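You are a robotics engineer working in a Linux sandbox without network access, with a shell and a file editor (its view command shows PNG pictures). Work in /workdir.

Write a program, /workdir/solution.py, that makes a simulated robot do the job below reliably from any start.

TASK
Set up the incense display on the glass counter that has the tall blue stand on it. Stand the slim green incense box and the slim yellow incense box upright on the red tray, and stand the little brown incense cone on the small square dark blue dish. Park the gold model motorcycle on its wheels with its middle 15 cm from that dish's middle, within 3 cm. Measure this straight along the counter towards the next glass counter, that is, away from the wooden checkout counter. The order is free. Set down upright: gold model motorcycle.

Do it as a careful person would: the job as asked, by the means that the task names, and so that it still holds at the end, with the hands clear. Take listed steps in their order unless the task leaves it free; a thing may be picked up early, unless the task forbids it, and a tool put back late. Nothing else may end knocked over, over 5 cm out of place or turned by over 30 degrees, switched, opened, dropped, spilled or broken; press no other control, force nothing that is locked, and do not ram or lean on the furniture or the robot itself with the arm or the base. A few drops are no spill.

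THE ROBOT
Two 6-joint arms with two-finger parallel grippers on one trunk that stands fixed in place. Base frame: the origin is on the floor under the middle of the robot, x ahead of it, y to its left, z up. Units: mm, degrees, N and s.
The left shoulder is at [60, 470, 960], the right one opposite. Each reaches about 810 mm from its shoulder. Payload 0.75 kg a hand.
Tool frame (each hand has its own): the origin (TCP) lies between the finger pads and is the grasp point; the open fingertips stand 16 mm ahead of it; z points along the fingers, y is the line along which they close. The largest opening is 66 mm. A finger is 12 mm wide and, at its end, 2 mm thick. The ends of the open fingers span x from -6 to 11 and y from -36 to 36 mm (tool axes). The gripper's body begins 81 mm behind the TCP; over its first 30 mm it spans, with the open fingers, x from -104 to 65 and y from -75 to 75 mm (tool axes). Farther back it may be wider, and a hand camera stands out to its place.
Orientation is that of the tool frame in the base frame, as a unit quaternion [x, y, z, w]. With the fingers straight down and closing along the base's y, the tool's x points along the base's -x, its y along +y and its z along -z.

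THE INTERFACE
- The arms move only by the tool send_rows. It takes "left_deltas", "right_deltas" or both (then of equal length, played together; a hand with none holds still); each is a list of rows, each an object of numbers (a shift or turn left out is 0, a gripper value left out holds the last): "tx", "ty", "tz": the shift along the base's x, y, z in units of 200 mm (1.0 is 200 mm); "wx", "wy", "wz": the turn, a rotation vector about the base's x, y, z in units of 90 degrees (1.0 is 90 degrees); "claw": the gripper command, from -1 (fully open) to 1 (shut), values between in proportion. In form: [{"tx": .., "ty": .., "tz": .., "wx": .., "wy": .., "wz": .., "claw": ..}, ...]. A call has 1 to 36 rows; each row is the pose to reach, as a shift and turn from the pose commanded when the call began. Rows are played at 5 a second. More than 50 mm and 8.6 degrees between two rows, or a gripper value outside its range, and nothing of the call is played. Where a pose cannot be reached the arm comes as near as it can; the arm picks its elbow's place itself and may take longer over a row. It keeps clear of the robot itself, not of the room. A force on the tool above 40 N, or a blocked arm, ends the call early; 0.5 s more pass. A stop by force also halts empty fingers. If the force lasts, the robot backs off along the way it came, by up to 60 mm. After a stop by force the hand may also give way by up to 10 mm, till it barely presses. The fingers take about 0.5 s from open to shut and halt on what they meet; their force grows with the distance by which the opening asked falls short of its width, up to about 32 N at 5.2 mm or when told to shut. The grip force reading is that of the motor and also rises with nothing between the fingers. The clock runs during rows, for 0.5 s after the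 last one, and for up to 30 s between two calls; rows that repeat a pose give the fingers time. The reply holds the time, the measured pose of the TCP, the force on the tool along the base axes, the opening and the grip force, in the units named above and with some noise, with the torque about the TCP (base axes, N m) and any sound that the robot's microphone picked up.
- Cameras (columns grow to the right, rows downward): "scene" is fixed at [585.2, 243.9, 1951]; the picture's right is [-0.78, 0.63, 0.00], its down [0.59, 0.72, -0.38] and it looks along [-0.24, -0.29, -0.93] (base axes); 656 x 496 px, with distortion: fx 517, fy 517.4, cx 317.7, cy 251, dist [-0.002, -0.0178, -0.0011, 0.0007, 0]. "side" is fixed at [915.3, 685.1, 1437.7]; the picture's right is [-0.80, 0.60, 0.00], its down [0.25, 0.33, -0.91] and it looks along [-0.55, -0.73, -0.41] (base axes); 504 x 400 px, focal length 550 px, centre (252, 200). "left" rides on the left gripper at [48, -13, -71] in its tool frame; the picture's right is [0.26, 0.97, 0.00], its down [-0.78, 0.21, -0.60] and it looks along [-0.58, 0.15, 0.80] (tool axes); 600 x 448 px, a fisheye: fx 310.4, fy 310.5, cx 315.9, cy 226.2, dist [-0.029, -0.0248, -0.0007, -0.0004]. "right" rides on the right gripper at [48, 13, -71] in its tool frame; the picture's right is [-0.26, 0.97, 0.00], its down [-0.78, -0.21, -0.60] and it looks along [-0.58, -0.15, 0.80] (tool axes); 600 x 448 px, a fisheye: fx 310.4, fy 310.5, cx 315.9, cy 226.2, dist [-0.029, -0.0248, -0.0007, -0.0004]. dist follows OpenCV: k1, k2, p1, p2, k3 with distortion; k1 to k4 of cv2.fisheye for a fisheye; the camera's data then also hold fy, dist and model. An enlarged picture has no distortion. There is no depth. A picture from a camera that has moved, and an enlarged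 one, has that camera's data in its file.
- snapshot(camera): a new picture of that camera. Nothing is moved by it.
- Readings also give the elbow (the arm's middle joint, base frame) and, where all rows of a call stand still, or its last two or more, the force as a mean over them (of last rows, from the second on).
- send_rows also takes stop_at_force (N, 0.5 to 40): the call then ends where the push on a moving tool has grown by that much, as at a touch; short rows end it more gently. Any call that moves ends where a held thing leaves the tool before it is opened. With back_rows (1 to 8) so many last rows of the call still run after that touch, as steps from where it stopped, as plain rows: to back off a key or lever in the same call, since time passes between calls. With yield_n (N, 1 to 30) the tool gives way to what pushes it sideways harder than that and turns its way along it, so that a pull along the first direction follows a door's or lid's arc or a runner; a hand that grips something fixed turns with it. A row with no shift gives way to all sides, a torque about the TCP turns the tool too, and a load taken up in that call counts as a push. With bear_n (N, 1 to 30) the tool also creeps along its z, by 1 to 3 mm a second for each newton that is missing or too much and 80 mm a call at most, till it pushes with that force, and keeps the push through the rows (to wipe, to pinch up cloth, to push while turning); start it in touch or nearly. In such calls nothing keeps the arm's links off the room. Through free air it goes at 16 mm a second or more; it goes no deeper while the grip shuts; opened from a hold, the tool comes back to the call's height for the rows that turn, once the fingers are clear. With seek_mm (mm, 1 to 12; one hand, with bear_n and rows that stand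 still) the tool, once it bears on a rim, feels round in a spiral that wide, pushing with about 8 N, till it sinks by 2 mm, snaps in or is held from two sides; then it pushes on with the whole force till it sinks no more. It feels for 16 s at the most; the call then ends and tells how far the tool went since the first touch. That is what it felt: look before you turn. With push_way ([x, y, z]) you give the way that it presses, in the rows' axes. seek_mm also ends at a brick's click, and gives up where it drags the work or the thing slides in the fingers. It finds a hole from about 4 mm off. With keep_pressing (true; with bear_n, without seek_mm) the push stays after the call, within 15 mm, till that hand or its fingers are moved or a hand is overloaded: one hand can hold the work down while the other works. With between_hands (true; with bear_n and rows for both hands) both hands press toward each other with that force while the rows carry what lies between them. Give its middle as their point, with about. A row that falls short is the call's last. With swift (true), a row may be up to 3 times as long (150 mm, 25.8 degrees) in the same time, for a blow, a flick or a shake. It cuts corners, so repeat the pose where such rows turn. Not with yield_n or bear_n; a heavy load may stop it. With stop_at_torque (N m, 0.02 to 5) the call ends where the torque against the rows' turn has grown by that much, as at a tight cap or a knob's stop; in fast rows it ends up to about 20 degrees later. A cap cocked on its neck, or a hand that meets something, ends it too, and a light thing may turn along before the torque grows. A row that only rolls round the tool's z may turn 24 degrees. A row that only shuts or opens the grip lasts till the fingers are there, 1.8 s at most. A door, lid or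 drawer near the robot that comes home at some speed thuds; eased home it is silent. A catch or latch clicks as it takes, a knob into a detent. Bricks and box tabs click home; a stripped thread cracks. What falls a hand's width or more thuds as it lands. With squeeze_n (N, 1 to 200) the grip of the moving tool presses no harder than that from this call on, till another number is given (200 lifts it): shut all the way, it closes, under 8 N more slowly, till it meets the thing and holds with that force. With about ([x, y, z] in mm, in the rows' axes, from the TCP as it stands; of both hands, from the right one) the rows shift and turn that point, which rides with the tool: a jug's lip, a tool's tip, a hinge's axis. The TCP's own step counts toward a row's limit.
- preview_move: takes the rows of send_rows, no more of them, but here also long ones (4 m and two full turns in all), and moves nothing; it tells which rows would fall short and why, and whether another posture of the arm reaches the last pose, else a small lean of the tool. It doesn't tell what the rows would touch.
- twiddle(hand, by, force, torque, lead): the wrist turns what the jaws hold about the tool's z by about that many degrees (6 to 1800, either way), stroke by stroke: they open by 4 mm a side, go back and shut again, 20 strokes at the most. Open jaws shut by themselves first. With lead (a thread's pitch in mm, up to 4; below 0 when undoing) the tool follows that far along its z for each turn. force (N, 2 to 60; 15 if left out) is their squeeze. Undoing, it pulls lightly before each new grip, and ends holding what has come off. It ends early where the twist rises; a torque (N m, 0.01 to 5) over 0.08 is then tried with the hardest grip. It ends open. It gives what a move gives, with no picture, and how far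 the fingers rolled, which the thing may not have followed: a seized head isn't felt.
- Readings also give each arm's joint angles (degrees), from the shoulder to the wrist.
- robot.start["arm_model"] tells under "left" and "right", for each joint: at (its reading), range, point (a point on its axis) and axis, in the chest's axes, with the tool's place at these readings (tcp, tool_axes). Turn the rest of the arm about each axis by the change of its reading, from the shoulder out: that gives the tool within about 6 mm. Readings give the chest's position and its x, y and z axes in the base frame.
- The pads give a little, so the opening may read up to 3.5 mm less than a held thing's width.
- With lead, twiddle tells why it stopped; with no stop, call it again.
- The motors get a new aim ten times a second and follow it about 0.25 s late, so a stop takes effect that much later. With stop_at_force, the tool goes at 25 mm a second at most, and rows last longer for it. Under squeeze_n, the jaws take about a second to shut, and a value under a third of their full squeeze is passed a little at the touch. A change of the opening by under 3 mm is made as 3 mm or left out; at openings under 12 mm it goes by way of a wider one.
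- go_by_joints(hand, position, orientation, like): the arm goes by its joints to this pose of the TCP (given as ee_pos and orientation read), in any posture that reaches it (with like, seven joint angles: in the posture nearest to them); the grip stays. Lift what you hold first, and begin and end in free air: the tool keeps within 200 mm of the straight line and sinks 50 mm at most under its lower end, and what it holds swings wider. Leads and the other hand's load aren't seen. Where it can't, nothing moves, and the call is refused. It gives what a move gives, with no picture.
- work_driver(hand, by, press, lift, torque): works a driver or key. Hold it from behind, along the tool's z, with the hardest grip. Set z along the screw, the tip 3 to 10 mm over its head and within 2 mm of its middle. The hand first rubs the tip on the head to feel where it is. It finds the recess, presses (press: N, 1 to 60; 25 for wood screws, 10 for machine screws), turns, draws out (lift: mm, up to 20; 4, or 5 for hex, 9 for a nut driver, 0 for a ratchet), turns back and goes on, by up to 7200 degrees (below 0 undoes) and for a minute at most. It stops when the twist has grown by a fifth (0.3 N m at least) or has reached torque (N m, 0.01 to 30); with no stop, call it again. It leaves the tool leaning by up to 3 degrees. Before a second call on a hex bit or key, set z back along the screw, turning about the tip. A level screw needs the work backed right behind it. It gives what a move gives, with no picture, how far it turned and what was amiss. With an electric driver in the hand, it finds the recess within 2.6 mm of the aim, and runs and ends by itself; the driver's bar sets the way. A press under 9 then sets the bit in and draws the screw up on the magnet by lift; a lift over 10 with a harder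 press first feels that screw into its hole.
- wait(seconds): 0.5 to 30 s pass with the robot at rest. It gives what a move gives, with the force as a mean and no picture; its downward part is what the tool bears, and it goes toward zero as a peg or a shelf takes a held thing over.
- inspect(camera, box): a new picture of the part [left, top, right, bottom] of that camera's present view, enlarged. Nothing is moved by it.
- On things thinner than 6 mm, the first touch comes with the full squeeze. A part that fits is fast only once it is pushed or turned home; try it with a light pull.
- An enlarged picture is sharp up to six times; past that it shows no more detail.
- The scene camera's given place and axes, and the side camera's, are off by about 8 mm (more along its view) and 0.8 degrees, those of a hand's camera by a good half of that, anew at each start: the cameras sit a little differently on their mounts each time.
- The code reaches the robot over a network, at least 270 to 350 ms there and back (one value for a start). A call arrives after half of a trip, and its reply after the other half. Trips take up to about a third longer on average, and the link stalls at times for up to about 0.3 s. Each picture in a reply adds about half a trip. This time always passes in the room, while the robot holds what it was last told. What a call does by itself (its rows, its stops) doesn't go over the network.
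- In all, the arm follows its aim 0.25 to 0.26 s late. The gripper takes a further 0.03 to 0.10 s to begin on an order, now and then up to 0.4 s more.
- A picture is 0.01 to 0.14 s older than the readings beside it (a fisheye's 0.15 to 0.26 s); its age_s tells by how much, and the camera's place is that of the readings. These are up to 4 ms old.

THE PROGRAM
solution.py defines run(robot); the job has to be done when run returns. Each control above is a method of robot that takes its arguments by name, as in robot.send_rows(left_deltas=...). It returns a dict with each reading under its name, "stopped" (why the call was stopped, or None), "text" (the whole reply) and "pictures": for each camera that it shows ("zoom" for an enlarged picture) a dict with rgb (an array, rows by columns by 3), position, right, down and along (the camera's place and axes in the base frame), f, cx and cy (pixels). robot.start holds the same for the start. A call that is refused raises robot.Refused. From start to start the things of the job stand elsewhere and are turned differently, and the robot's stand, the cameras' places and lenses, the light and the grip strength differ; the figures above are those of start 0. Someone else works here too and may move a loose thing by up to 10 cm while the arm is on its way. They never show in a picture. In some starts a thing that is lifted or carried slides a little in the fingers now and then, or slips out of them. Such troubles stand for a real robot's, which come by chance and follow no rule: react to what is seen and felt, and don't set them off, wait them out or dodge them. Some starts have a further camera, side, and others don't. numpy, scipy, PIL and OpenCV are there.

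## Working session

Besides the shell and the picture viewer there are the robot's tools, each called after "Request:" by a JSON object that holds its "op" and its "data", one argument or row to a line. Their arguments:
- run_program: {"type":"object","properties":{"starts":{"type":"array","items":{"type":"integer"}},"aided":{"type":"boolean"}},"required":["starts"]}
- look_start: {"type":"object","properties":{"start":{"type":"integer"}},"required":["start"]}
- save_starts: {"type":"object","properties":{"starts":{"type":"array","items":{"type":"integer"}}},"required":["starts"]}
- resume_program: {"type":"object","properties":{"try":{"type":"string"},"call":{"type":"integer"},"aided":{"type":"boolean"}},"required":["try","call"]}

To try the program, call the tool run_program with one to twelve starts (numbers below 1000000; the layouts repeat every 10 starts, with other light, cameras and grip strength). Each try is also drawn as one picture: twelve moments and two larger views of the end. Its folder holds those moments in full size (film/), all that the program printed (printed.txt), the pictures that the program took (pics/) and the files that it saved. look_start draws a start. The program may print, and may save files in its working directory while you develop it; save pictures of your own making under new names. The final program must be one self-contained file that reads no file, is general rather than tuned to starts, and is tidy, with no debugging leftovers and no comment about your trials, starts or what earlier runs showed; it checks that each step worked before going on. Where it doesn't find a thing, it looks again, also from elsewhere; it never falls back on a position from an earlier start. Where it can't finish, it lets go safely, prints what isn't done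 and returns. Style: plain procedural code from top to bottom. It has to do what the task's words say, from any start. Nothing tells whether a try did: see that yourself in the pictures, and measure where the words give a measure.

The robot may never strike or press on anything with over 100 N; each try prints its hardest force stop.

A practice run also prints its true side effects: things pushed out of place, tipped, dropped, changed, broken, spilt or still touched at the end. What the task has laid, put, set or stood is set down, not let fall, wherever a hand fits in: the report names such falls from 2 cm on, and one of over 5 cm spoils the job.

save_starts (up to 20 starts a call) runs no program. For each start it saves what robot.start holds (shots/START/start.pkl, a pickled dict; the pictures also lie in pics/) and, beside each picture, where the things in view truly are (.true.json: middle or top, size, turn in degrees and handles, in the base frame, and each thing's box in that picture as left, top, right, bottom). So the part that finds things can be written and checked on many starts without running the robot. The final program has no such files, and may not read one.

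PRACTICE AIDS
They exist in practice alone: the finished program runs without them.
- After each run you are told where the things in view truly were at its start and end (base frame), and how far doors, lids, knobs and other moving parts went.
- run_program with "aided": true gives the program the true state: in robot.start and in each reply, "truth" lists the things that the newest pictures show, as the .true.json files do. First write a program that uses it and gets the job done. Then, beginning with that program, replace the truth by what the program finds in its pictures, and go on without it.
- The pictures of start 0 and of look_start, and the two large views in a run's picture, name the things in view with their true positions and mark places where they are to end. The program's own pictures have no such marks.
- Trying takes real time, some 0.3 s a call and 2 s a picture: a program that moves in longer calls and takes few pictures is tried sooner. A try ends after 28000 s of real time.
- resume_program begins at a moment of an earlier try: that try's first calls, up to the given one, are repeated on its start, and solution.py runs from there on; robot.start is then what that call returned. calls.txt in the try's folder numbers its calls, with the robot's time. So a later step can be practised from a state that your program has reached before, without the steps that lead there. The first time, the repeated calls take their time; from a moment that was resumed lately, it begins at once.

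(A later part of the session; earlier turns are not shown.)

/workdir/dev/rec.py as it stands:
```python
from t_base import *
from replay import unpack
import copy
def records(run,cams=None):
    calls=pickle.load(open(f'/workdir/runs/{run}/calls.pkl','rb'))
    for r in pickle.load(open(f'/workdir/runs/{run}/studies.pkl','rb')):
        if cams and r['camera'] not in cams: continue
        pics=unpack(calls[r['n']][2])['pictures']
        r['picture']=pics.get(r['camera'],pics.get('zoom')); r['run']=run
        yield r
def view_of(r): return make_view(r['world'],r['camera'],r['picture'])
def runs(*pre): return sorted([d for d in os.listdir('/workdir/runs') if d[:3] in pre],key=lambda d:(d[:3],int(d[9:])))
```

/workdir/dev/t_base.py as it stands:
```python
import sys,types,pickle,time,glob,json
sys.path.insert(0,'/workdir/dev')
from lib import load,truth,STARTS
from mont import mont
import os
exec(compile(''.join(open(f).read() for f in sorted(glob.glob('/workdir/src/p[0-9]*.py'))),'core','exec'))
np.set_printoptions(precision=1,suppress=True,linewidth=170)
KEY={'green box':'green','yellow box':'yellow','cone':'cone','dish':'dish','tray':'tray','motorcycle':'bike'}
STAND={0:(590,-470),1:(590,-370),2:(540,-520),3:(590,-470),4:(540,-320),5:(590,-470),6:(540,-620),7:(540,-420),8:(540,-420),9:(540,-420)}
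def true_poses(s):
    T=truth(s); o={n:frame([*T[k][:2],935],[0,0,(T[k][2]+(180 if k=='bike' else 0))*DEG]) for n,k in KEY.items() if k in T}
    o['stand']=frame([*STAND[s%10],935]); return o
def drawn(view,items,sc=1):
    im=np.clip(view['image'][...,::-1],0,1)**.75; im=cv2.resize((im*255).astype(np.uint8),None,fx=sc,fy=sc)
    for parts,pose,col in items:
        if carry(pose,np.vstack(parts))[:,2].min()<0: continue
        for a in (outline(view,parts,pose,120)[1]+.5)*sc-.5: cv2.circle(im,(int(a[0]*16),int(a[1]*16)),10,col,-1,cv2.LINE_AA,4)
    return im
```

```bash
cd /workdir && cat src/p6*.py src/p7*.py
```

```text
# ---------------------------------------------------------------- moving

class Setback(Exception):
    """A step didn't work as planned."""


def trailing(q, slack):
    """How far the command has to lead the joints: gravity, and friction on the side of the slack."""
    upper, fore, tool = levers(q)
    load = (upper + fore + 0.4 * tool) / 500
    lead = 0.85 * slack * [0.12, 0.2, 0.48, 0.07, 0.21, 0.15]
    lead[:, 1] += load * (0.85 * slack[:, 1] - 1.4)
    return lead * DEG


def send(world, hand, rows, **options):
    reply = world["robot"].send_rows(**{hand + "_deltas": rows}, **options)
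    note_readings(world, reply)
    if reply["stopped"]:
        world["slack"][hand] = np.zeros(6)
        raise Setback(reply["stopped"])


def drive(world, hand, path, pace):
    """Take the arm along a path of joint readings at pace mm a row, easing in and out."""
    path = np.vstack([world["joints"][hand], path])
    poses = forward(frame(SHOULDER[hand]), path)[1]
    steps = step_between(poses[:-1], poses[1:])
    way = np.r_[0, np.cumsum(np.maximum(np.linalg.norm(steps[:, :3], axis=1), 250 * np.linalg.norm(steps[:, 3:], axis=1)))]
    count = int(np.ceil(way[-1] / pace + 1e-6))
    speed = np.minimum(np.minimum(np.arange(count + 2), np.arange(count + 2)[::-1]) + 1, 3.0) if count > 2 else np.ones(count)
    stations = np.cumsum(speed) / speed.sum() * way[-1]
    targets = np.stack([np.interp(stations, way, column) for column in path.T], 1)
    for first in range(0, len(targets), 34):
        q = np.vstack([targets[first - 1] if first else path[0], targets[first:first + 34]])
        slack = [world["slack"][hand]]
        for step in np.diff(q, axis=0):
            slack.append(np.clip(slack[-1] + np.clip(step / (0.1 * DEG), -1.2, 1.2), -1, 1))
        aims = forward(frame(SHOULDER[hand]), q + trailing(q, np.array(slack)))[1]
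        rows = step_between(aims[0], aims[1:]) / np.repeat([200, np.pi / 2], 3)
        world["slack"][hand] = slack[-1]
        send(world, hand, [dict(zip(("tx", "ty", "tz", "wx", "wy", "wz"), map(float, row))) for row in (*rows, rows[-1])])


def go_straight(world, hand, pose, pace=10):
    start = true_tool(world, hand)
    line = nudge(start, np.outer(np.linspace(0.05, 1, 20), step_between(start, pose)))
    drive(world, hand, joints_for(world, hand, line), pace)


def miss(world, hand, pose):
    return step_between(true_tool(world, hand), pose)[:3]


def go_exactly(world, hand, pose, tolerance):
    """Go straight to a pose and correct what the soft joints leave."""
    for _ in range(5):
        go_straight(world, hand, pose, 8)
        if np.linalg.norm(miss(world, hand, pose)) < tolerance:
            return


def clear_way(world, hand, pose):
    poses = route(world, hand, pose)
    if poses is None:
        raise Setback("there is no clear way for the %s hand" % hand)
    return poses


def go_round(world, hand, pose):
    drive(world, hand, joints_for(world, hand, clear_way(world, hand, pose)[1:]), 24)


def set_opening(world, hand, opening, squeeze=200):
    if opening == 0 or abs(opening - world["opening"][hand]) > 1.5:
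        send(world, hand, [{"claw": 1 - opening / 33}] * 2, squeeze_n=squeeze)


def resting_pose(hand):
    side = np.sign(SHOULDER[hand][1])
    return tool_pose(SHOULDER[hand] + [115, -40 * side, 200], -20 * DEG * side, 0)


def lookout_poses(hand):
    """Poses from which the hand's camera sees the counter."""
    side = np.sign(SHOULDER[hand][1])
    return [tool_pose([230, 190 * side, 1190], 5 * DEG * side, 18 * DEG),
            tool_pose([330, 100 * side, 1180], -25 * DEG * side, 25 * DEG)]


def swing_to(world, hand, pose):
    """Move by the joints, in the free space on the robot's side of the counter."""
    drive(world, hand, np.linspace(world["joints"][hand], inverse(hand, pose), 30)[1:], 24)


# ---------------------------------------------------------------- the job

STAGE = 40.0        # how far a thing is carried between two looks at it
HOVER = 9.0         # the height of the last look before it is set down


def all_found(world):
    return all(name in world["pose"] for name in WANTED)


def first_look(world):
    """Find the things and calibrate the cameras."""
    views = {hand: [make_view(world, hand, world["robot"].start["pictures"][hand])] for hand in HANDS}
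    for hand in HANDS:
        level_view(world, views[hand][0])
        swing_to(world, hand, resting_pose(hand))
        views[hand].append(take(world, hand))
    fixed = [take(world, camera) for camera in ("scene", "side") if camera in world["gains"]]
    find_stand(world, fixed + views["right"])
    for view in fixed:
        survey(world, view)
    for hand in HANDS[::-1]:
        swing_to(world, hand, lookout_poses(hand)[0])
        views[hand].append(take(world, hand))
        sight_fingers(world, views[hand])
        survey(world, views[hand][-1])
        swing_to(world, hand, resting_pose(hand))
        survey(world, take(world, hand))
    world["calibrated"] = True


def look_around(world):
    """With both arms at rest, find every thing: from above, from the side, then with the hands' cameras."""
    survey(world, take(world, "scene"))
    if "side" in world["gains"] and not all_found(world):
        survey(world, take(world, "side"))
    for hand in HANDS:
        for pose in lookout_poses(hand):
            if not all_found(world):
                go_round(world, hand, pose)
                survey(world, take(world, hand))
        withdraw(world, hand)


def check_target(world, hand, name, limit):
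    """Look at a thing that the hand is about to take, and at the things around it."""
    view, before = take(world, hand), pose_of(world, name)
    state = study(world, view, name)[name]
    if state in ("unclear", "missing"):
        find_again(world, view, name, state)
    if name not in world["pose"] or has_moved(name, before, pose_of(world, name), limit):
        raise Setback("the %s isn't where it was" % name)
    moved = survey(world, take(world, "scene"))
    if moved:
        raise Setback("moved: " + ", ".join(sorted(moved)))


def pick_up(world, hand, name, hold):
    """Approach a thing in steps, looking before each, and shut the fingers on it."""
    grasp = GRASP[name]
    go_round(world, hand, backed(pose_of(world, name) @ hold, STAND_OFF))
    set_opening(world, hand, grasp.opening)
    for distance, then in ((STAND_OFF, 50), (50, 10), (10, 0)):
        check_target(world, hand, name, 12 + distance / 6)
        go_exactly(world, hand, backed(pose_of(world, name) @ hold, then), 2.5 + then / 15)
    pose, tool = pose_of(world, name), true_tool(world, hand)
    off_centre = tool[:3, 1] @ (middle(name, pose) - tool[:3, 3])
    set_pose(world, name, frame(-off_centre * tool[:3, 1]) @ pose, np.zeros(6), hand)
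    set_opening(world, hand, 0, grasp.squeeze)
    world["width held"] = world["opening"][hand]
    if not grips(world, hand, name):
        raise Setback("the fingers didn't get hold of the %s" % name)


def grips(world, hand, name):
    least, most = GRASP[name].widths
    return least < world["opening"][hand] < most


def let_go(world, hand):
    """Open the fingers wide enough to leave what is between them."""
    set_opening(world, hand, float(np.clip(2 * world["opening"][hand], 24, 66)))


def nothing_changed(world, hand, name):
    """Look at the held thing and at the counter; tells whether both are as they were."""
    if not grips(world, hand, name):
        raise Setback("the %s has slipped out of the fingers" % name)
    view, base = take(world, hand), base_of(name)
    seat = seat_in_hand(world, view, name)
    step = step_between(pose_of(world, name), seat)
    slid = abs(step[2]) > 4.5 or np.linalg.norm(step[3:]) > 9 * DEG or np.linalg.norm(step[:2]) > 10
    if slid:
        print("The %s has slid in the fingers." % name)
        set_pose(world, name, seat, np.zeros(6), hand)
        world["width held"] = world["opening"][hand]
    states = study(world, view)
    moved = survey(world, take(world, "scene"))
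    if not moved and states.get(base) == "missing":
        moved = find_again(world, view, base, "unclear")
    return not slid and not moved


def tool_for(world, hand, name, goal):
    """The pose of the tool that brings the held thing to the goal."""
    return goal @ invert(pose_of(world, name)) @ true_tool(world, hand)


def aloft(name, pose):
    """A pose brought to the height at which the thing is carried."""
    return raised(pose, GLASS + GRASP[name].lift - lowest(name, pose))


def carry_over(world, hand, name, goal):
    """Carry the held thing above the goal in stages; gives up where something has changed."""
    poses = clear_way(world, hand, tool_for(world, hand, name, aloft(name, goal)))
    corners = corners_of(name, poses @ invert(poses[0]) @ pose_of(world, name))
    way = np.cumsum(np.linalg.norm(np.diff(corners, axis=0), axis=2).max(1))
    stages = np.ceil(way / way[-1] * np.ceil(way[-1] / STAGE))
    for stage in np.unique(stages):
        drive(world, hand, joints_for(world, hand, poses[1:][stages == stage]), 12)
        if not nothing_changed(world, hand, name):
            return False
    return True


def put_down(world, hand, name, places):
    """Lift the held thing, carry it to the best of some places and set it down; after any change, plan anew."""
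    for _ in range(8):
        go_exactly(world, hand, tool_for(world, hand, name, aloft(name, pose_of(world, name))), 5)
        if not nothing_changed(world, hand, name):
            continue
        hold = tool_for(world, hand, name, np.eye(4))
        cost, _, goal = best_placing(world, hand, name, hold[None], np.zeros(1), *places(world, name))
        if cost > HOPELESS:
            break
        if not carry_over(world, hand, name, goal):
            continue
        poses = places(world, name)[0]      # by now they are known better
        goal = poses[np.linalg.norm(poses - goal, axis=(1, 2)).argmin()]
        go_exactly(world, hand, raised(tool_for(world, hand, name, goal), HOVER), 3)
        if nothing_changed(world, hand, name):
            return lower(world, hand, name, goal)
    raise Setback("the %s can't be brought to its place like this" % name)


def lower(world, hand, name, goal):
    """Set the held thing down on the spot under it, and let go."""
    tool = tool_for(world, hand, name, goal)
    go_straight(world, hand, raised(tool, -2), 3)
    if miss(world, hand, tool)[2] < -3:
        go_straight(world, hand, tool, 3)
    pose = settle(world, name, pose_of(world, name))
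    let_go(world, hand)
    set_pose(world, name, pose, SET_DOWN)
    doubt(world, base_of(name), spread((1.5, 1.5, 0), (0, 0, 1)))
    go_straight(world, hand, raised(true_tool(world, hand), 10), 5)


def free_hand(world, hand):
    """Set down what the hand still holds, on a spare place or else where it is."""
    name = held_by(world, hand)
    if name and grips(world, hand, name):
        try:
            put_down(world, hand, name, spare_places)
        except Setback as setback:
            print("Setting it down here:", setback)
    if name and world["holder"][name]:
        if grips(world, hand, name):
            lower(world, hand, name, settle(world, name, pose_of(world, name)))
        else:
            let_go(world, hand)
            forget(world, name)


def withdraw(world, hand):
    """Bring a hand back to rest, empty and open."""
    free_hand(world, hand)
    tool = true_tool(world, hand)
    if tool[2, 3] < GLASS + 160:
        go_straight(world, hand, backed(tool, 0.7 * STAND_OFF))
    set_opening(world, hand, 66)
    if np.linalg.norm(miss(world, hand, resting_pose(hand))) > 40:
        if not all_found(world):
            survey(world, take(world, "scene"))
        go_round(world, hand, resting_pose(hand))


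def next_transfer(world):
    """The next move as (hand, hold, thing, places): straight to a goal if possible, else to a spare place."""
    left = [name for name in LOOSE if name in world["pose"] and base_of(name) in world["pose"] and not in_place(world, name)]
    for places in (goals, spare_places, turning_places):
        plans = []
        for name in left:
            cost, hand, hold = plan_transfer(world, name, places)
            if cost < HOPELESS:
                plans.append((cost + 6 * max(LOOSE.index(name) - 1, 0) + 15 * world["tries"].count(name), hand, hold, name))
        if plans:
            return (*min(plans, key=lambda plan: plan[0])[1:], places)
    return None


def run(robot):
    world = new_world(robot)
    for attempts_left in range(18, -1, -1):
        try:
            if not world["calibrated"]:
                first_look(world)
            for hand in HANDS:
                withdraw(world, hand)
            look_around(world)
            transfer = next_transfer(world) if attempts_left > 1 else None
            if transfer is None:
                break
            hand, hold, name, places = transfer
            world["tries"].append(name)
            pick_up(world, hand, name, hold)
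            put_down(world, hand, name, places)
        except (Setback, robot.Refused) as setback:
            print("Trying again:", setback)
    undone = [name for name in LOOSE if not in_place(world, name)]
    print("Not in place: " + ", ".join(undone) if undone else "The display is set up.")
```

```bash
cd /workdir && cat src/p2*.py src/p4*.py
```

```text
# ---------------------------------------------------------------- what is known, and how well

def spread(shift, turn):
    """Six standard deviations from shifts in mm and turns in degrees."""
    return np.r_[np.broadcast_to(shift, 3), np.broadcast_to(turn, 3) * DEG]


PRIOR = {"scene": spread(9, 0.7), "side": spread(9, 0.7)}
PRIOR.update({name: spread(0, 0) for name in THINGS})
for _hand in HANDS:
    PRIOR[_hand + " joints"] = np.array([0.8, 0.8, 1.0, 2.5, 2.5, 2.5]) * DEG
    PRIOR[_hand + " sag"] = np.array([0.5, 0.5, 0.5]) * DEG
    PRIOR[_hand + " base"] = spread(4, 0.5)
    PRIOR[_hand + " tool"] = spread(1, 0.3)
    PRIOR[_hand + " mount"] = spread(4.5, 0.45)
SLOT = {key: slice(end - len(PRIOR[key]), end)
        for key, end in zip(PRIOR, np.cumsum([len(v) for v in PRIOR.values()]))}
FOUND = spread((60, 60, 0.3), (0.15, 0.15, 30))     # a thing that may stand anywhere near
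SET_DOWN = spread((4, 4, 0.3), (0.15, 0.15, 4))     # a thing that was let go here
IN_HAND = spread((6, 0.8, 6), (1.5, 8, 1.5))        # a thing that may have slid between the pads


def camera_frame(picture):
    u, _, vt = np.linalg.svd(np.array([picture["right"], picture["down"], picture["along"]], float).T)
    pose = frame(picture["position"])
    pose[:3, :3] = u @ vt
    return pose


def tool_reading(reply, hand):
    return frame(reply[hand + "_ee_pos"], Rotation.from_quat(reply[hand + "_orientation"]).as_rotvec())


def white_balance(rgb):
    """Channel gains that make the picture's near greys grey."""
    pixels = rgb[::3, ::3].reshape(-1, 3).astype(float)
    pixels = pixels[(pixels.max(1) < 240) & (pixels.min(1) > 30)]
    gains = np.ones(3)
    for tint in (0.35, 0.25, 0.15, 0.1):
        grey = pixels[np.ptp(pixels * gains, axis=1) < tint * (pixels * gains).max(1)]
        if len(grey):
            gains = grey.mean() / grey.mean(0)
    return gains


def new_world(robot):
    start = robot.start
    deviation = np.concatenate(list(PRIOR.values()))
    world = {
        "robot": robot, "error": np.zeros(len(deviation)), "covariance": np.diag(deviation ** 2),
        "pose": {}, "holder": {}, "last seen": {}, "left end": -np.inf, "tries": [],
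        "random": np.random.default_rng(0), "calibrated": False,
        "joints": {}, "opening": {}, "width held": None,
        "slack": {hand: np.zeros(6) for hand in HANDS},
        "gains": {camera: white_balance(picture["rgb"]) for camera, picture in start["pictures"].items()},
        "mount": {hand: invert(tool_reading(start, hand)) @ camera_frame(start["pictures"][hand]) for hand in HANDS},
    }
    note_readings(world, start)
    return world


def doubt(world, key, deviation):
    """Allow for a change of that size."""
    world["covariance"][SLOT[key], SLOT[key]] += np.diag(deviation ** 2)


def note_joints(world, hand, q):
    """Take new joint readings; the farther the arm has gone, the less its last calibration holds."""
    travel = np.linalg.norm(q - world["joints"].get(hand, q))
    doubt(world, hand + " tool", spread(1.3, 0.3) * np.sqrt(travel))
    world["joints"][hand] = q


def note_readings(world, reply):
    for hand in HANDS:
        note_joints(world, hand, inverse(hand, tool_reading(reply, hand)))
        world["opening"][hand] = reply[hand + "_grip_width"]


def true_links(world, hand, q=None, error=None):
    """Where elbow and tool truly are at the joint readings q."""
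    q = world["joints"][hand] if q is None else q
    error = world["error"] if error is None else error
    base, sag, drift = (error[..., SLOT[hand + part]] for part in (" base", " sag", " tool"))
    upper, fore, tool = levers(q)
    q = q + error[..., SLOT[hand + " joints"]]
    q[..., [1, 2, 4]] += sag * np.stack([(upper + fore - 400) / 300, (fore - 280) / 300, (tool - 100) / 200], -1)
    elbow, tool = forward(frame(SHOULDER[hand] + base[..., :3], base[..., 3:]), q)
    return elbow, tool @ frame(drift[..., :3], drift[..., 3:])


def true_tool(world, hand, q=None, error=None):
    return true_links(world, hand, q, error)[1]


def joints_for(world, hand, pose, rounds=3):
    """The joint readings at which the tool truly has this pose."""
    aim = pose
    for _ in range(rounds):
        q = inverse(hand, aim)
        aim = forward(frame(SHOULDER[hand]), q)[1] @ invert(true_tool(world, hand, q)) @ pose
    return inverse(hand, aim)


def camera_pose(world, view, error=None):
    error = world["error"] if error is None else error
    camera = view["camera"]
    if camera in HANDS:
        mount = nudge(world["mount"][camera], error[..., SLOT[camera + " mount"]])
        return true_tool(world, camera, view["joints"], error) @ mount
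    return nudge(view["given"], error[..., SLOT[camera]])


def pose_of(world, name, error=None):
    error = world["error"] if error is None else error
    pose = nudge(world["pose"][name], error[..., SLOT[name]])
    hand = world["holder"].get(name)
    return true_tool(world, hand, error=error) @ pose if hand else pose


def set_pose(world, name, pose, deviation, holder=None):
    """Begin anew with a thing at this pose, standing or in a hand."""
    slot = SLOT[name]
    world["error"][slot] = world["covariance"][slot] = world["covariance"][:, slot] = 0
    world["covariance"][slot, slot] = np.diag(deviation ** 2)
    world["pose"][name] = invert(true_tool(world, holder)) @ pose if holder else pose
    world["holder"][name] = holder


def expectation(world, view, locate):
    """The pose that locate(error) has in a camera's frame, and its derivative by the errors."""
    errors = world["error"] + 1e-5 * np.eye(len(world["error"]) + 1, len(world["error"]))
    poses = invert(camera_pose(world, view, errors)) @ locate(errors)
    return poses[-1], step_between(poses[-1], poses[:-1]).T / 1e-5


def learn(world, view, locate, seen, noise, gate=40):
    """Kalman update with a pose seen in a camera's frame; refused if it is too unlikely."""
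    expected, slope = expectation(world, view, locate)
    surprise = step_between(expected, seen[0]) + seen[1]
    covariance = world["covariance"]
    weight = np.linalg.inv(slope @ covariance @ slope.T + noise)
    if surprise @ weight @ surprise > gate:
        return False
    gain = covariance @ slope.T @ weight
    keep = np.eye(len(covariance)) - gain @ slope
    world["error"] = world["error"] + gain @ surprise
    world["covariance"] = keep @ covariance @ keep.T + gain @ noise @ gain.T
    return True


# ---------------------------------------------------------------- looking

def level_view(world, view):
    """Correct a camera's orientation from straight lines, which mostly run along the room's axes."""
    grey = cv2.cvtColor(np.clip(view["image"] * 255, 0, 255).astype(np.uint8), cv2.COLOR_RGB2GRAY)
    lines = cv2.createLineSegmentDetector().detect(grey)[0]
    if lines is None:
        return
    lines = lines.reshape(-1, 2, 2).astype(float)
    length = np.linalg.norm(lines[:, 1] - lines[:, 0], axis=1)
    useful = (length > 12) & (sample(hidden(world, view), lines).min(1) < 0.5)
    if useful.sum() < 20:
        return
    ends, length = rays(view, lines[useful]), length[useful]
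    planes = unit(np.cross(ends[:, 0], ends[:, 1]))
    camera = camera_pose(world, view)
    turned = camera[:3, :3]
    for scale in np.repeat([4, 2.5, 1.5, 1, 0.7], 3) * DEG:
        normals = planes @ turned.T
        axis = abs(normals).argmin(1)
        miss = normals[np.arange(len(axis)), axis]
        weight = np.minimum(length, 80) / (1 + (miss / scale / np.maximum(1, 25 / length)) ** 2) ** 2
        weight *= np.sort(abs(normals), 1)[:, 1] > 3 * scale
        slope = np.cross(normals, np.eye(3)[axis])
        firmness = slope.T * weight @ slope + 2 * np.eye(3)
        turned = Rotation.from_rotvec(-np.linalg.solve(firmness, slope.T * weight @ miss)).as_matrix() @ turned
    seen, noise = np.eye(4), np.diag(spread(1e4, 0.25) ** 2)
    seen[:3, :3] = turned.T
    noise[3:, 3:] += turned.T @ np.linalg.inv(firmness) @ turned * (5 * DEG) ** 2
    learn(world, view, lambda error: frame(camera[:3, 3]), (seen, 0), noise, gate=16)


def in_camera(eye, deviation):
    """The covariance, in a camera's axes, of deviations along the room's axes."""
    turn = np.kron(np.eye(2), eye[:3, :3])
    return turn * deviation ** 2 @ turn.T


def slide(view, name, parts, guess, freedom, covered, reach):
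    """Move a guess to where its outline fits the picture best: the score and the new guess."""
    score, shift = best_shift(view, name, parts, guess, covered, reach)
    centre = carry(guess, np.vstack(parts).mean(0)[None])[0]
    ray = rays(view, project(view, centre) + shift)
    pull = np.linalg.solve(freedom[:3, :3], ray)
    return score, nudge(guess, np.r_[ray * (pull @ centre) / (pull @ ray) - centre, 0, 0, 0])


def accept(world, view, locate, fit, gate=40):
    noise = fit["noise"] + np.diag(spread(0.5, 0.3) ** 2)
    return learn(world, view, locate, (fit["pose"], fit["wish"]), noise, gate)


def sight_fingers(world, views):
    """Correct the place of a hand's camera from the open fingertips, which stay dark in every view."""
    image = np.mean([view["image"] for view in views], axis=0)
    view = dict(views[-1], image=image, mask={"fingers": -5 * image.max(2)})
    hand, covered = view["camera"], hidden(world, view, "fingers")
    parts, guess = finger_parts(FINGER_TIP, world["opening"][hand]), invert(world["mount"][hand])
    freedom, ray = np.diag(PRIOR[hand + " mount"] ** 2), unit(carry(guess, FINGER_TIP)[0])
    guesses = [slide(view, "fingers", parts, nudge(guess, np.r_[depth * ray, 0, 0, 0]), freedom, covered, 45)
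               for depth in range(-15, 16, 3)]
    fits = [fit_outline(view, "fingers", parts, guess, freedom, covered)
            for _, guess in sorted(guesses, key=lambda pair: -pair[0])[:3]]
    fit = max(fits, key=merit)
    accept(world, view, lambda error: true_tool(world, hand, view["joints"], error), fit)
    return fit


def support(world, point):
    """The height of what lies under a point of the counter."""
    for name in ("tray", "dish"):
        if name in world["pose"] and margin_inside(world, name, point) > 0:
            return GLASS + FLOOR
    return GLASS


def margin_inside(world, name, points):
    """How far points lie inside the rim of the tray or the dish, seen from above."""
    local = carry(invert(pose_of(world, name)), np.atleast_2d(points))
    return (bounds(name)[1][:2] - 4 - abs(local[..., :2])).min(-1).squeeze()


def settle(world, name, pose):
    """The nearest pose in which a thing rests on what is under it."""
    centre = middle(name, pose)
    pose = leaning(pose, LYING[name] if lies(name, pose) else 0)
    pose[:3, 3] += centre - middle(name, pose)
    pose[2, 3] += (support(world, centre) if name in LOOSE else GLASS) - lowest(name, pose)
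    return pose


def confirm(world, view, name, fit, gate=40):
    """Take a fit as the sight of a thing at its known place, if it can be that."""
    expected = invert(camera_pose(world, view)) @ pose_of(world, name)
    fit = dict(fit, pose=nearest_twin(name, fit["pose"], expected))
    return accept(world, view, lambda error: pose_of(world, name, error), fit, gate)


def follow(world, view, name, turn=0.0):
    """Fit a thing's outline where it is expected, and tell how much of that place has its colour."""
    guess, slope = expectation(world, view, lambda error: pose_of(world, name, error) @ spin(2, turn))
    covered = hidden(world, view, name)
    if (sample(covered, outline(view, SHAPE[name], guess)[1][None]) < 0.5).mean() < 0.3:
        return None
    freedom = slope @ world["covariance"] @ slope.T + np.diag(spread(0.7, 0.4) ** 2)
    blur = np.sqrt(np.trace(freedom[:3, :3]) / 2)
    reach = 2.5 * blur * view["focal"][0] / np.linalg.norm(middle(name, guess))
    guess = slide(view, name, SHAPE[name], guess, freedom, covered, reach)[1]
    fit = fit_outline(view, name, SHAPE[name], guess, freedom, covered, np.clip(1.5 * blur / DETAIL[name], 0.4, 1))
    place = np.zeros_like(covered)
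    paint(view, place, SHAPE[name], fit["pose"], 0)
    place *= 1 - covered
    return dict(fit, colour=(place * view["mask"][name]).sum() / (place.sum() + 1))


def track(world, view, name):
    """Look for a known thing at its place: "seen", "unclear", "missing" or "hidden"."""
    fit = follow(world, view, name)
    if fit is None or fit["visible"] < 0.3:
        return "hidden"
    if name == "motorcycle" and fit["match"] < 0.8:     # from some sides its front and back look alike
        turned = follow(world, view, name, np.pi)
        if turned and merit(turned) > max(merit(fit) + 0.08, 0.6):
            set_pose(world, name, pose_of(world, name) @ spin(2, np.pi), SET_DOWN)
            fit = turned
    if fit["match"] > 0.55 and confirm(world, view, name, fit):
        return "seen"
    return "missing" if fit["visible"] > 0.7 and fit["colour"] < 0.4 else "unclear"


def find_stand(world, views):
    """Find the blue stand, of which a view mostly shows only a part, by the room that its colour fills."""
    spots = frame(block(np.arange(420, 760, 15), np.arange(-900, 0, 15), [GLASS]))
    corners = SHAPE["stand"][0]
    inside = np.random.default_rng(0).dirichlet(np.full(len(corners), 0.2), 300) @ corners
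    score = np.zeros(len(spots))
    for view in views:
        points = carry(invert(camera_pose(world, view)) @ spots, inside)
        pixels = project(view, points)
        visible = 1 - sample(hidden(world, view, "stand"), pixels)
        score += ((1.5 * sample(view["mask"]["stand"], pixels) - 1) * visible / np.linalg.norm(points, axis=2)).mean(1)
    if score.max() > 0:
        set_pose(world, "stand", spots[score.argmax()], spread((25, 25, 0.3), (0.15, 0.15, 1)))


def search_area(world, name, points):
    """Which points of the counter a thing can be at."""
    beside_stand = points[..., 1] > (pose_of(world, "stand")[1, 3] - 100 if "stand" in world["pose"] else -np.inf)
    if name not in world["last seen"]:
        return beside_stand
    return beside_stand & (np.linalg.norm(points[..., :2] - world["last seen"][name][:2], axis=-1) < 260)


def patches(world, view, name, height, radius):
    """The points over the counter at which the clearest patches of a thing's colour show."""
    grid = np.moveaxis(np.mgrid[240:860:radius / 8, -900:580:radius / 8], 0, -1)
    points = np.dstack([grid, np.full(grid.shape[:2], height)])
    eye, others = invert(camera_pose(world, view)), np.zeros_like(view["mask"][name])
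    for other in set(LOOSE).intersection(world["pose"]) - {name}:
        paint(view, others, SHAPE[other], eye @ pose_of(world, other), 3)
    colour = view["mask"][name] * (1 - hidden(world, view, name)) * (1 - 0.8 * others)
    colour = sample(colour, project(view, carry(eye, points)))
    blob = cv2.GaussianBlur(colour, (0, 0), 3) - cv2.GaussianBlur(colour, (0, 0), 9)
    peaks = (blob == cv2.dilate(blob, np.ones((9, 9)))) & (blob > 0.06) & search_area(world, name, points)
    return points[peaks][np.argsort(-blob[peaks])[:5]]


def fits_at_tilt(world, view, name, tilt):
    """Fits of a standing or lying thing wherever its colour shows on the counter."""
    eye, covered = invert(camera_pose(world, view)), hidden(world, view, name)
    freedom = in_camera(eye, spread((30, 30, 4), (0.7, 0.7, 15)))
    rest = settle(world, name, spin(1, tilt))
    size = np.ptp(carry(rest, np.vstack(SHAPE[name])), axis=0)
    radius = size[0] * (0.9 if name in BOXES + ("dish",) and not tilt else 0.5)
    yaws = np.arange(0, 2 * np.pi / (1 if tilt else SYMMETRY[name]), 4 * DETAIL[name] / np.hypot(*size[:2]))
    guesses = []
    for point in patches(world, view, name, middle(name, rest)[2], radius):
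        reach = 0.6 * radius * view["focal"][0] / np.linalg.norm(carry(eye, point[None]))
        poses = spin(2, yaws) @ rest
        poses[:, :3, 3] += point - middle(name, poses)
        if tilt and name in BOXES:      # its ends look alike; the foot is the one nearer to where it stood
            poses = poses[poses[:, :2, 2] @ (point - world["last seen"][name])[:2] >= 0]
        tried = [slide(view, name, SHAPE[name], eye @ settle(world, name, pose), freedom, covered, reach)
                 for pose in poses]
        guesses += sorted(tried, key=lambda guess: -guess[0])[:4 if name == "motorcycle" else 2]
    guesses = sorted(guesses, key=lambda guess: -guess[0])[:5]
    return [fit_outline(view, name, SHAPE[name], guess, freedom, covered) for score, guess in guesses if score > 0.25]


def candidates(world, view, name):
    """Fits of a thing anywhere in a view; one that has left its place may have fallen over."""
    fits = fits_at_tilt(world, view, name, 0)
    if name in LYING and name in world["last seen"]:
        fits += [dict(fit, match=0.9 * fit["match"]) for fit in fits_at_tilt(world, view, name, LYING[name])]
    return fits


def merit(fit):
    return fit["match"] * min(1, 0.1 + 1.2 * fit["visible"])


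def search(world, view, name):
    """Find a thing anywhere in a view; what a fixed camera shows is checked in an enlarged picture."""
    fits = [(fit, view) for fit in sorted(candidates(world, view, name), key=merit, reverse=True)]
    if view["camera"] not in HANDS and name != "tray":
        places = [middle(name, camera_pose(world, view) @ fit["pose"]) for fit, _ in fits if merit(fit) > 0.3]
        fits = []
        for i, place in enumerate(places):
            if all(np.linalg.norm(place - earlier) > 25 for earlier in places[:i]):
                close = take(world, view["camera"], place, 0.6 * np.ptp(bounds(name), axis=0).max() + 45)
                fits += [(fit, close) for fit in candidates(world, close, name)]
                if any(merit(fit) > 0.85 for fit, _ in fits):
                    break
    fit, view = max(fits, key=lambda pair: merit(pair[0]), default=(None, None))
    if fit is None or merit(fit) < SURE[name]:
        return False
    pose = settle(world, name, camera_pose(world, view) @ fit["pose"])
    if name in world["pose"]:
        if confirm(world, view, name, fit):
            return True
        pose = nearest_twin(name, pose, pose_of(world, name))
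    set_pose(world, name, pose, FOUND)
    confirm(world, view, name, fit, np.inf)
    return True


def study(world, view, last=None):
    """Calibrate from a view and look for each standing thing in it, the one that matters most last."""
    level_view(world, view)
    names = [name for name in THINGS if name in world["pose"] and not world["holder"][name]]
    return {name: track(world, view, name) for name in sorted(names, key=lambda name: name == last)}


def forget(world, name):
    world["last seen"][name] = pose_of(world, name)[:3, 3]
    del world["pose"][name], world["holder"][name]


def has_moved(name, before, after, limit):
    travel = np.linalg.norm(corners_of(name, after) - corners_of(name, before), axis=1).max()
    return travel > limit or np.linalg.norm(step_between(before, after)[3:]) > 20 * DEG


def find_again(world, view, name, state):
    """Search for a thing that didn't show clearly at its place; tells whether it has left that place."""
    before = pose_of(world, name)
    world["last seen"][name] = before[:3, 3]
    if search(world, view, name):
        return has_moved(name, before, pose_of(world, name), 15)
    if state == "missing":
        forget(world, name)
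    return state == "missing"


def survey(world, view):
    """Bring what is known up to date from one view; gives the things that have left their places."""
    if "stand" not in world["pose"]:
        find_stand(world, [view])
    states = study(world, view)
    moved = set()
    for name in WANTED:
        if name not in world["pose"]:
            search(world, view, name)
        elif view["camera"] == "scene" and states.get(name) in ("unclear", "missing"):
            if find_again(world, view, name, states[name]):
                moved.add(name)
    return moved


def seat_in_hand(world, view, name):
    """The pose of a held thing, which may have slid down between the pads or swung round them."""
    hand, pose = world["holder"][name], pose_of(world, name)
    if name == "cone":      # it tapers, so the fingers tell
        return pose @ frame((0, 0, (world["opening"][hand] - world["width held"]) / CONE_TAPER))
    tool, eye = true_tool(world, hand), invert(camera_pose(world, view))
    pads = tool @ frame((PAD_MIDDLE, 0, GRASP[name].depth))
    covered = hidden(world, view, name)
    freedom = in_camera(eye @ tool, IN_HAND) + np.diag(spread(0.7, 0.4) ** 2)
    reach = 6 * view["focal"][0] / np.linalg.norm((eye @ pads)[:3, 3])
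    guesses = [eye @ pads @ spin(1, swing * DEG) @ invert(pads) @ raised(pose, -drop)
               for drop in range(-6, 49, 6) for swing in range(-32, 33, 8)]
    tried = [slide(view, name, SHAPE[name], guess, freedom, covered, reach) for guess in guesses]
    guesses = [eye @ pose] + [guess for _, guess in sorted(tried, key=lambda pair: -pair[0])[:3]]
    kept, *others = (fit_outline(view, name, SHAPE[name], guess, freedom, covered, 0.6) for guess in guesses)
    best = max(others, key=lambda fit: fit["match"])
    if best["match"] < kept["match"] + 0.15:
        best = kept
    return invert(eye) @ best["pose"] if best["match"] > 0.65 else pose
```

```bash
cd /workdir && ls dev runs 2>/dev/null | head -120; cat dev/debug_tail.py; cat dev/t6.py; cat dev/f1.py; cat dev/f2.py
```

```text
dev:
a1.py
a2.py
carve.py
carve2.py
debug_tail.py
e1.py
e2.py
e3.py
e4.py
e5.py
e6.py
e7.py
ed.py
exp_base.py
f1.py
f2.py
f3.py
f4.py
f5.py
fit0.py
fr.py
fr2.py
kin.py
lib.py
manh.py
mont.py
plot.py
rec.py
replay.py
slips.py
summ.py
t1.py
t10.py
t2.py
t3.py
t4.py
t5.py
t6.py
t8.py
t9.py
t_base.py
t_shape.py
tip_tail.py
u1.py
u2.py
u3.py
u4.py
u5.py
u6.py
u9.py
w1.py
w2.py
w3.py
w4.py
w5.py

runs:
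002_start0
004_start0
004_start2
005_start0
005_start13
006_start2
007_start0
007_start16
007_start3
008_start0
009_start1
009_start2
009_start3
009_start4
009_start5
009_start6
009_start7
009_start8
009_start9
010_start1
010_start12
010_start14
010_start15
010_start17
010_start18
010_start19
010_start6
011_start12
011_start14
011_start15
011_start2
011_start5
011_start6
012_start0
012_start5
012_start7
012_start9
013_start14
013_start20
013_start21
013_start22
013_start24
013_start25
013_start26
013_start27


# ================================================================ DEBUG
import pickle as _pickle, time as _time, traceback as _tb
np.set_printoptions(precision=1, suppress=True, linewidth=200)
_D = {"n": 0, "truth": {}, "t": 0, "calls": [], "pic": 0, "log": None, "save": True}
_KEY = {"incense cone": "cone", "incense dish": "dish", "rolling tray": "tray", "gold motorcycle ornament": "motorcycle", "blue counter display": "stand"}


def _log(*a):
    print("%4d %6.1f" % (_D["n"], _D["t"]), *a, file=_D["log"], flush=True)


def _pack(reply):
    reply = dict(reply)
    if reply.get("pictures"):
        reply["pictures"] = {c: dict(p, rgb=cv2.imencode(".png", p["rgb"])[1]) for c, p in reply["pictures"].items()}
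    return reply


def _note_truth(reply):
    t = reply.get("truth")
    if isinstance(t, dict):
        t = t.get("things", [x for v in t.values() for x in (v.get("things", []) if isinstance(v, dict) else v if isinstance(v, list) else [])])
    if t and reply.get("pictures"):
        _D["truth"] = [x for x in t if "centre" in x]


class _Rec:
    def __init__(self, robot):
        self.robot, self.start, self.Refused = robot, robot.start, robot.Refused
        _note_truth(robot.start)
        _D["calls"].append(("start", {}, _pack(robot.start)))

    def __getattr__(self, key):
        def call(**kw):
            _D["n"] += 1
            reply = getattr(self.robot, key)(**kw)
            _D["t"] = reply.get("time_s", _D["t"])
            _note_truth(reply)
            if _D["save"]:
                _D["calls"].append((key, kw, _pack(reply)))
            if reply.get("stopped"):
                _log("   STOPPED", reply["stopped"])
            text = reply.get("text", "")
            for line in text.split("\n"):
                if any(w in line.lower() for w in ("sound", "thud", "heard", "short", "click")):
                    _log("   TEXT", line[:200])
            return reply
        return call


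def _err(world, name):
    if name not in world["pose"] or not _D["truth"]:
        return ""
    pose = pose_of(world, name)
    height = {"cone": 16, "dish": 4.5, "tray": 9, "motorcycle": 45, "stand": 175}.get(name, 70)
    c = carry(pose, np.array([[0, 0, height]]))[0]
    ts = [t for t in _D["truth"] if _KEY.get(t["name"]) == name or t["name"] == "incense box" and name in BOXES]
    if not ts:
        return ""
    t = min(ts, key=lambda t: np.linalg.norm(c - t["centre"]))
    period = 360 / SYMMETRY[name]
    yaw = (np.degrees(np.arctan2(pose[1, 0], pose[0, 0])) - t["yaw"] - (180 if name == "motorcycle" else 0) + period / 2) % period - period / 2
    return "e%s y%.0f t%.0f/%s" % (c - t["centre"], 0 if name == "cone" else yaw, np.degrees(np.arccos(min(1, pose[2, 2]))), t.get("tilt"))


def _draw(world, view, tag):
    im = (np.clip(view["image"][..., ::-1], 0, 1) ** .75 * 255).astype(np.uint8)
    eye = invert(camera_pose(world, view))
    items = [(SHAPE[n], eye @ pose_of(world, n), (255, 0, 255)) for n in world["pose"]]
    if view["camera"] in HANDS:
        h = view["camera"]
        items.append((finger_parts(FINGER_TIP, world["opening"][h]), eye @ true_tool(world, h, view["joints"]), (0, 255, 255)))
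    for parts, pose, col in items:
        if carry(pose, np.vstack(parts))[:, 2].min() > 0:
            for a in outline(view, parts, pose, 60)[1]:
                cv2.circle(im, (int(a[0] * 16), int(a[1] * 16)), 12, col, -1, cv2.LINE_AA, 4)
    cv2.putText(im, "%d %s" % (_D["n"], tag), (5, 18), 0, .6, (0, 0, 255), 2)
    cv2.imwrite("o%03d_%s.jpg" % (_D["n"], view["camera"]), im, [cv2.IMWRITE_JPEG_QUALITY, 88])


def _wrap(name, before=None, after=None):
    if name not in globals():
        return
    f = globals()[name]

    def g(*a, **k):
        if before:
            before(*a, **k)
        r = f(*a, **k)
        if after:
            after(r, *a, **k)
        return r
    globals()[name] = g


_FITS = {}
_wrap("follow", after=lambda r, world, view, name, *a, **k: _log("      twin m%.2f" % r["match"]) if a and r and r["match"] > _FITS[name]["match"] else None if a else _FITS.__setitem__(name, r))


def _after_study(states, world, view, last=None):
    _log("  study", view["camera"])
    for n, s in states.items():
        f = _FITS.get(n)
        if s != "hidden":
            _log("      %-11s %-7s" % (n, s), "m%.2f v%.2f c%.2f" % (f["match"], f["visible"], f["colour"]) if f else "", _err(world, n), "HELD" if world["holder"].get(n) else "")
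    _FITS.clear()
    _draw(world, view, last or "")


def _before_study(world, view, last=None):
    import copy
    _D.setdefault("studies", []).append(dict(n=_D["n"], camera=view["camera"], last=last, truth=_D["truth"],
                                             world=copy.deepcopy({k: v for k, v in world.items() if k != "robot"})))


_wrap("study", before=_before_study, after=_after_study)
_wrap("search", after=lambda r, world, view, name, *a, **k: _log("  search", view["camera"], name, r, pose_of(world, name)[:3, 3] if name in world["pose"] else "", _err(world, name)))
_wrap("sight_fingers", after=lambda r, world, views: _log("  FINGERS", views[0]["camera"], "%.2f" % r["match"], world["error"][SLOT[views[0]["camera"] + " mount"]][:3]))
_wrap("go_exactly", after=lambda r, world, hand, pose, *a, **k: _log("  exactly", hand, pose[:3, 3], "miss", step_between(true_tool(world, hand), pose) / np.repeat([1, DEG], 3)))
_wrap("go_straight", after=lambda r, world, hand, pose, *a, **k: _log("    straight", hand, "miss", step_between(true_tool(world, hand), pose) / np.repeat([1, DEG], 3)))
_wrap("go_round", after=lambda r, world, hand, pose, *a, **k: _log("  round", hand, pose[:3, 3], "miss", step_between(true_tool(world, hand), pose) / np.repeat([1, DEG], 3), "w%.1f" % world["opening"][hand]))
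_wrap("set_opening", after=lambda r, world, hand, *a, **k: _log("  opening", hand, a, world["opening"][hand]))
_wrap("next_transfer", after=lambda r, world, *a, **k: _log("PLAN", *((r[0], r[2], "hold %s" % r[1][:3, 2].round(2), r[3].__name__) if r else ())))
_wrap("plan_transfer", after=lambda r, world, name, places: _log("    cost", name, places.__name__, "%.1f" % r[0], r[1]))
_wrap("find_stand", after=lambda r, world, views: _log("  STAND", pose_of(world, "stand")[:2, 3] if "stand" in world["pose"] else None))
_wrap("seat_in_hand", after=lambda r, world, view, name: _log("  seat", name, step_between(pose_of(world, name), r) / np.repeat([1, DEG], 3), "w%.1f" % world["opening"][view["camera"]], "low %.0f" % (lowest(name, r) - GLASS), _err(world, name)))
_print = print


def print(*a, **k):
    _print(*a, **k)
    if "file" not in k:
        _log("PRINT", *a)


for _n in ("pick_up", "put_down", "look_around", "lower"):
    _wrap(_n, before=lambda world, *a, _n=_n, **k: (_log(_n.upper(), *[x for x in a if isinstance(x, (str, bool))]), _D.__setitem__("world", world)))
_run = run


def run(robot):
    _D["log"] = open("log.txt", "w")
    t0 = _time.process_time()
    try:
        _run(_Rec(robot))
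    except Exception:
        _tb.print_exc()
        _log(_tb.format_exc())
        print(_tb.format_exc()[-600:])
    finally:
        if _D["save"]:
            _pickle.dump(_D["calls"], open("calls.pkl", "wb"))
        _pickle.dump(_D.get("studies"), open("studies.pkl", "wb"))
        print("calls %d, robot time %.0f, cpu %.0f" % (_D["n"], _D["t"], _time.process_time() - t0))
from t_base import *
def setup(s,T=None):
    d=load(s); w=new_world(types.SimpleNamespace(start=d)); T=T or true_poses(s)
    for n in T: set_pose(w,n,T[n],spread(.4,.1))
    for h in HANDS: w['joints'][h]=inverse(h,resting_pose(h))
    return w
def ht(T): return '%4.0f/%2.0f'%(np.arctan2(-T[0,1],T[1,1])/DEG,np.arccos(-T[2,2])/DEG)
def simulate(w,say=print):
    notes=[]
    for k in range(8):
        t0=time.time(); tr=next_transfer(w); t1=time.time()
        if not tr: break
        h,hold,n,places=tr; w['tries'].append(n)
        c=plan_transfer(w,n,places)[0]
        a=pose_of(w,n)@hold; R=[]
        def go(T):
            r=route(w,h,T); R.append('None' if r is None else '%.0f/%.0f'%(np.linalg.norm(np.diff(r[:,:3,3],axis=0),axis=1).sum(),joints_for(w,h,r)[:,2].min()/DEG))
            w['joints'][h]=joints_for(w,h,T)
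        go(backed(a,STAND_OFF)); w['joints'][h]=joints_for(w,h,a); set_pose(w,n,pose_of(w,n),np.zeros(6),h)
        w['joints'][h]=joints_for(w,h,raised(a,GRASP[n].lift))
        c2,_,goal=best_placing(w,h,n,hold[None],np.zeros(1),*places(w,n)); b=goal@hold
        go(aloft(n,goal)@hold); set_pose(w,n,goal,spread(.4,.1)); w['joints'][h]=joints_for(w,h,backed(b,84)); go(resting_pose(h))
        say('  %-11s %5s cost %5.1f'%(n,h,c),ht(a),ht(b),goal[:2,3],joints_for(w,h,b)[1:5]/DEG,R,places.__name__,'%.1fs %.1fs'%(t1-t0,time.time()-t1))
        m=min([float(x.split('/')[1]) for x in R if x!='None'],default=99)
        if m<50: notes.append('q%.0f %s'%(m,n))
        if 'None' in R: notes.append('noroute%d '%R.index('None')+n)
        if places is not goals: notes.append('spare '+n)
        elif c>40: notes.append('cost%.0f %s'%(c,n))
    return notes+['UNDONE '+n for n in LOOSE if not in_place(w,n)]
if __name__=='__main__':
  for h in HANDS: print(inverse(h,resting_pose(h))/DEG,*[inverse(h,p)/DEG for p in lookout_poses(h)])
  for s in range(10):
    print('layout',s); print(simulate(setup(s)))
from rec import *
out=[]
for run in runs('009','010','011','012','013'):
    c=pickle.load(open(f'/workdir/runs/{run}/calls.pkl','rb'))
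    for i,(k,a,r) in enumerate(c):
        if k!='send_rows': continue
        for h in HANDS:
            rows=a.get(h+'_deltas')
            if rows and 'tx' in rows[0]:
                T=tool_reading(r,h); q=inverse(h,T)
                out.append((run,i,h,q,np.r_[r[h+'_wrist_force'],r[h+'_ft_torque']],bool(r['stopped']) and 'force' in r['stopped']))
pickle.dump(out,open('/tmp/forces.pkl','wb'))
from rec import *
np.set_printoptions(precision=2)
D=pickle.load(open('/tmp/forces.pkl','rb'))
def jac(h,q):
    P=forward(frame(SHOULDER[h]),q+1e-5*np.eye(7,6))[1]; J=step_between(P[-1],P[:-1]).T/1e-5; J[:3]/=1000; return J
import collections
G=collections.defaultdict(list)
for run,i,h,q,W,st in D:
    G[run,h].append(np.r_[jac(h,q).T@W,q/DEG,np.linalg.norm(W[:3]),st,levers(q)])
for k,a in G.items():
    a=np.array(a)
    if len(a)<15: continue
    ext=a[a[:,8]<70]
    print(k[0],k[1][0],len(a),'p90|tau|',np.percentile(abs(a[:,:6]),90,0),'ext',np.percentile(abs(ext[:,1:3]),90,0) if len(ext)>2 else '','min q3 %.0f maxF %.0f stops %d'%(a[:,8].min(),a[:,12].max(),a[:,13].sum()))
pickle.dump(G,open('/tmp/G.pkl','wb'))
```

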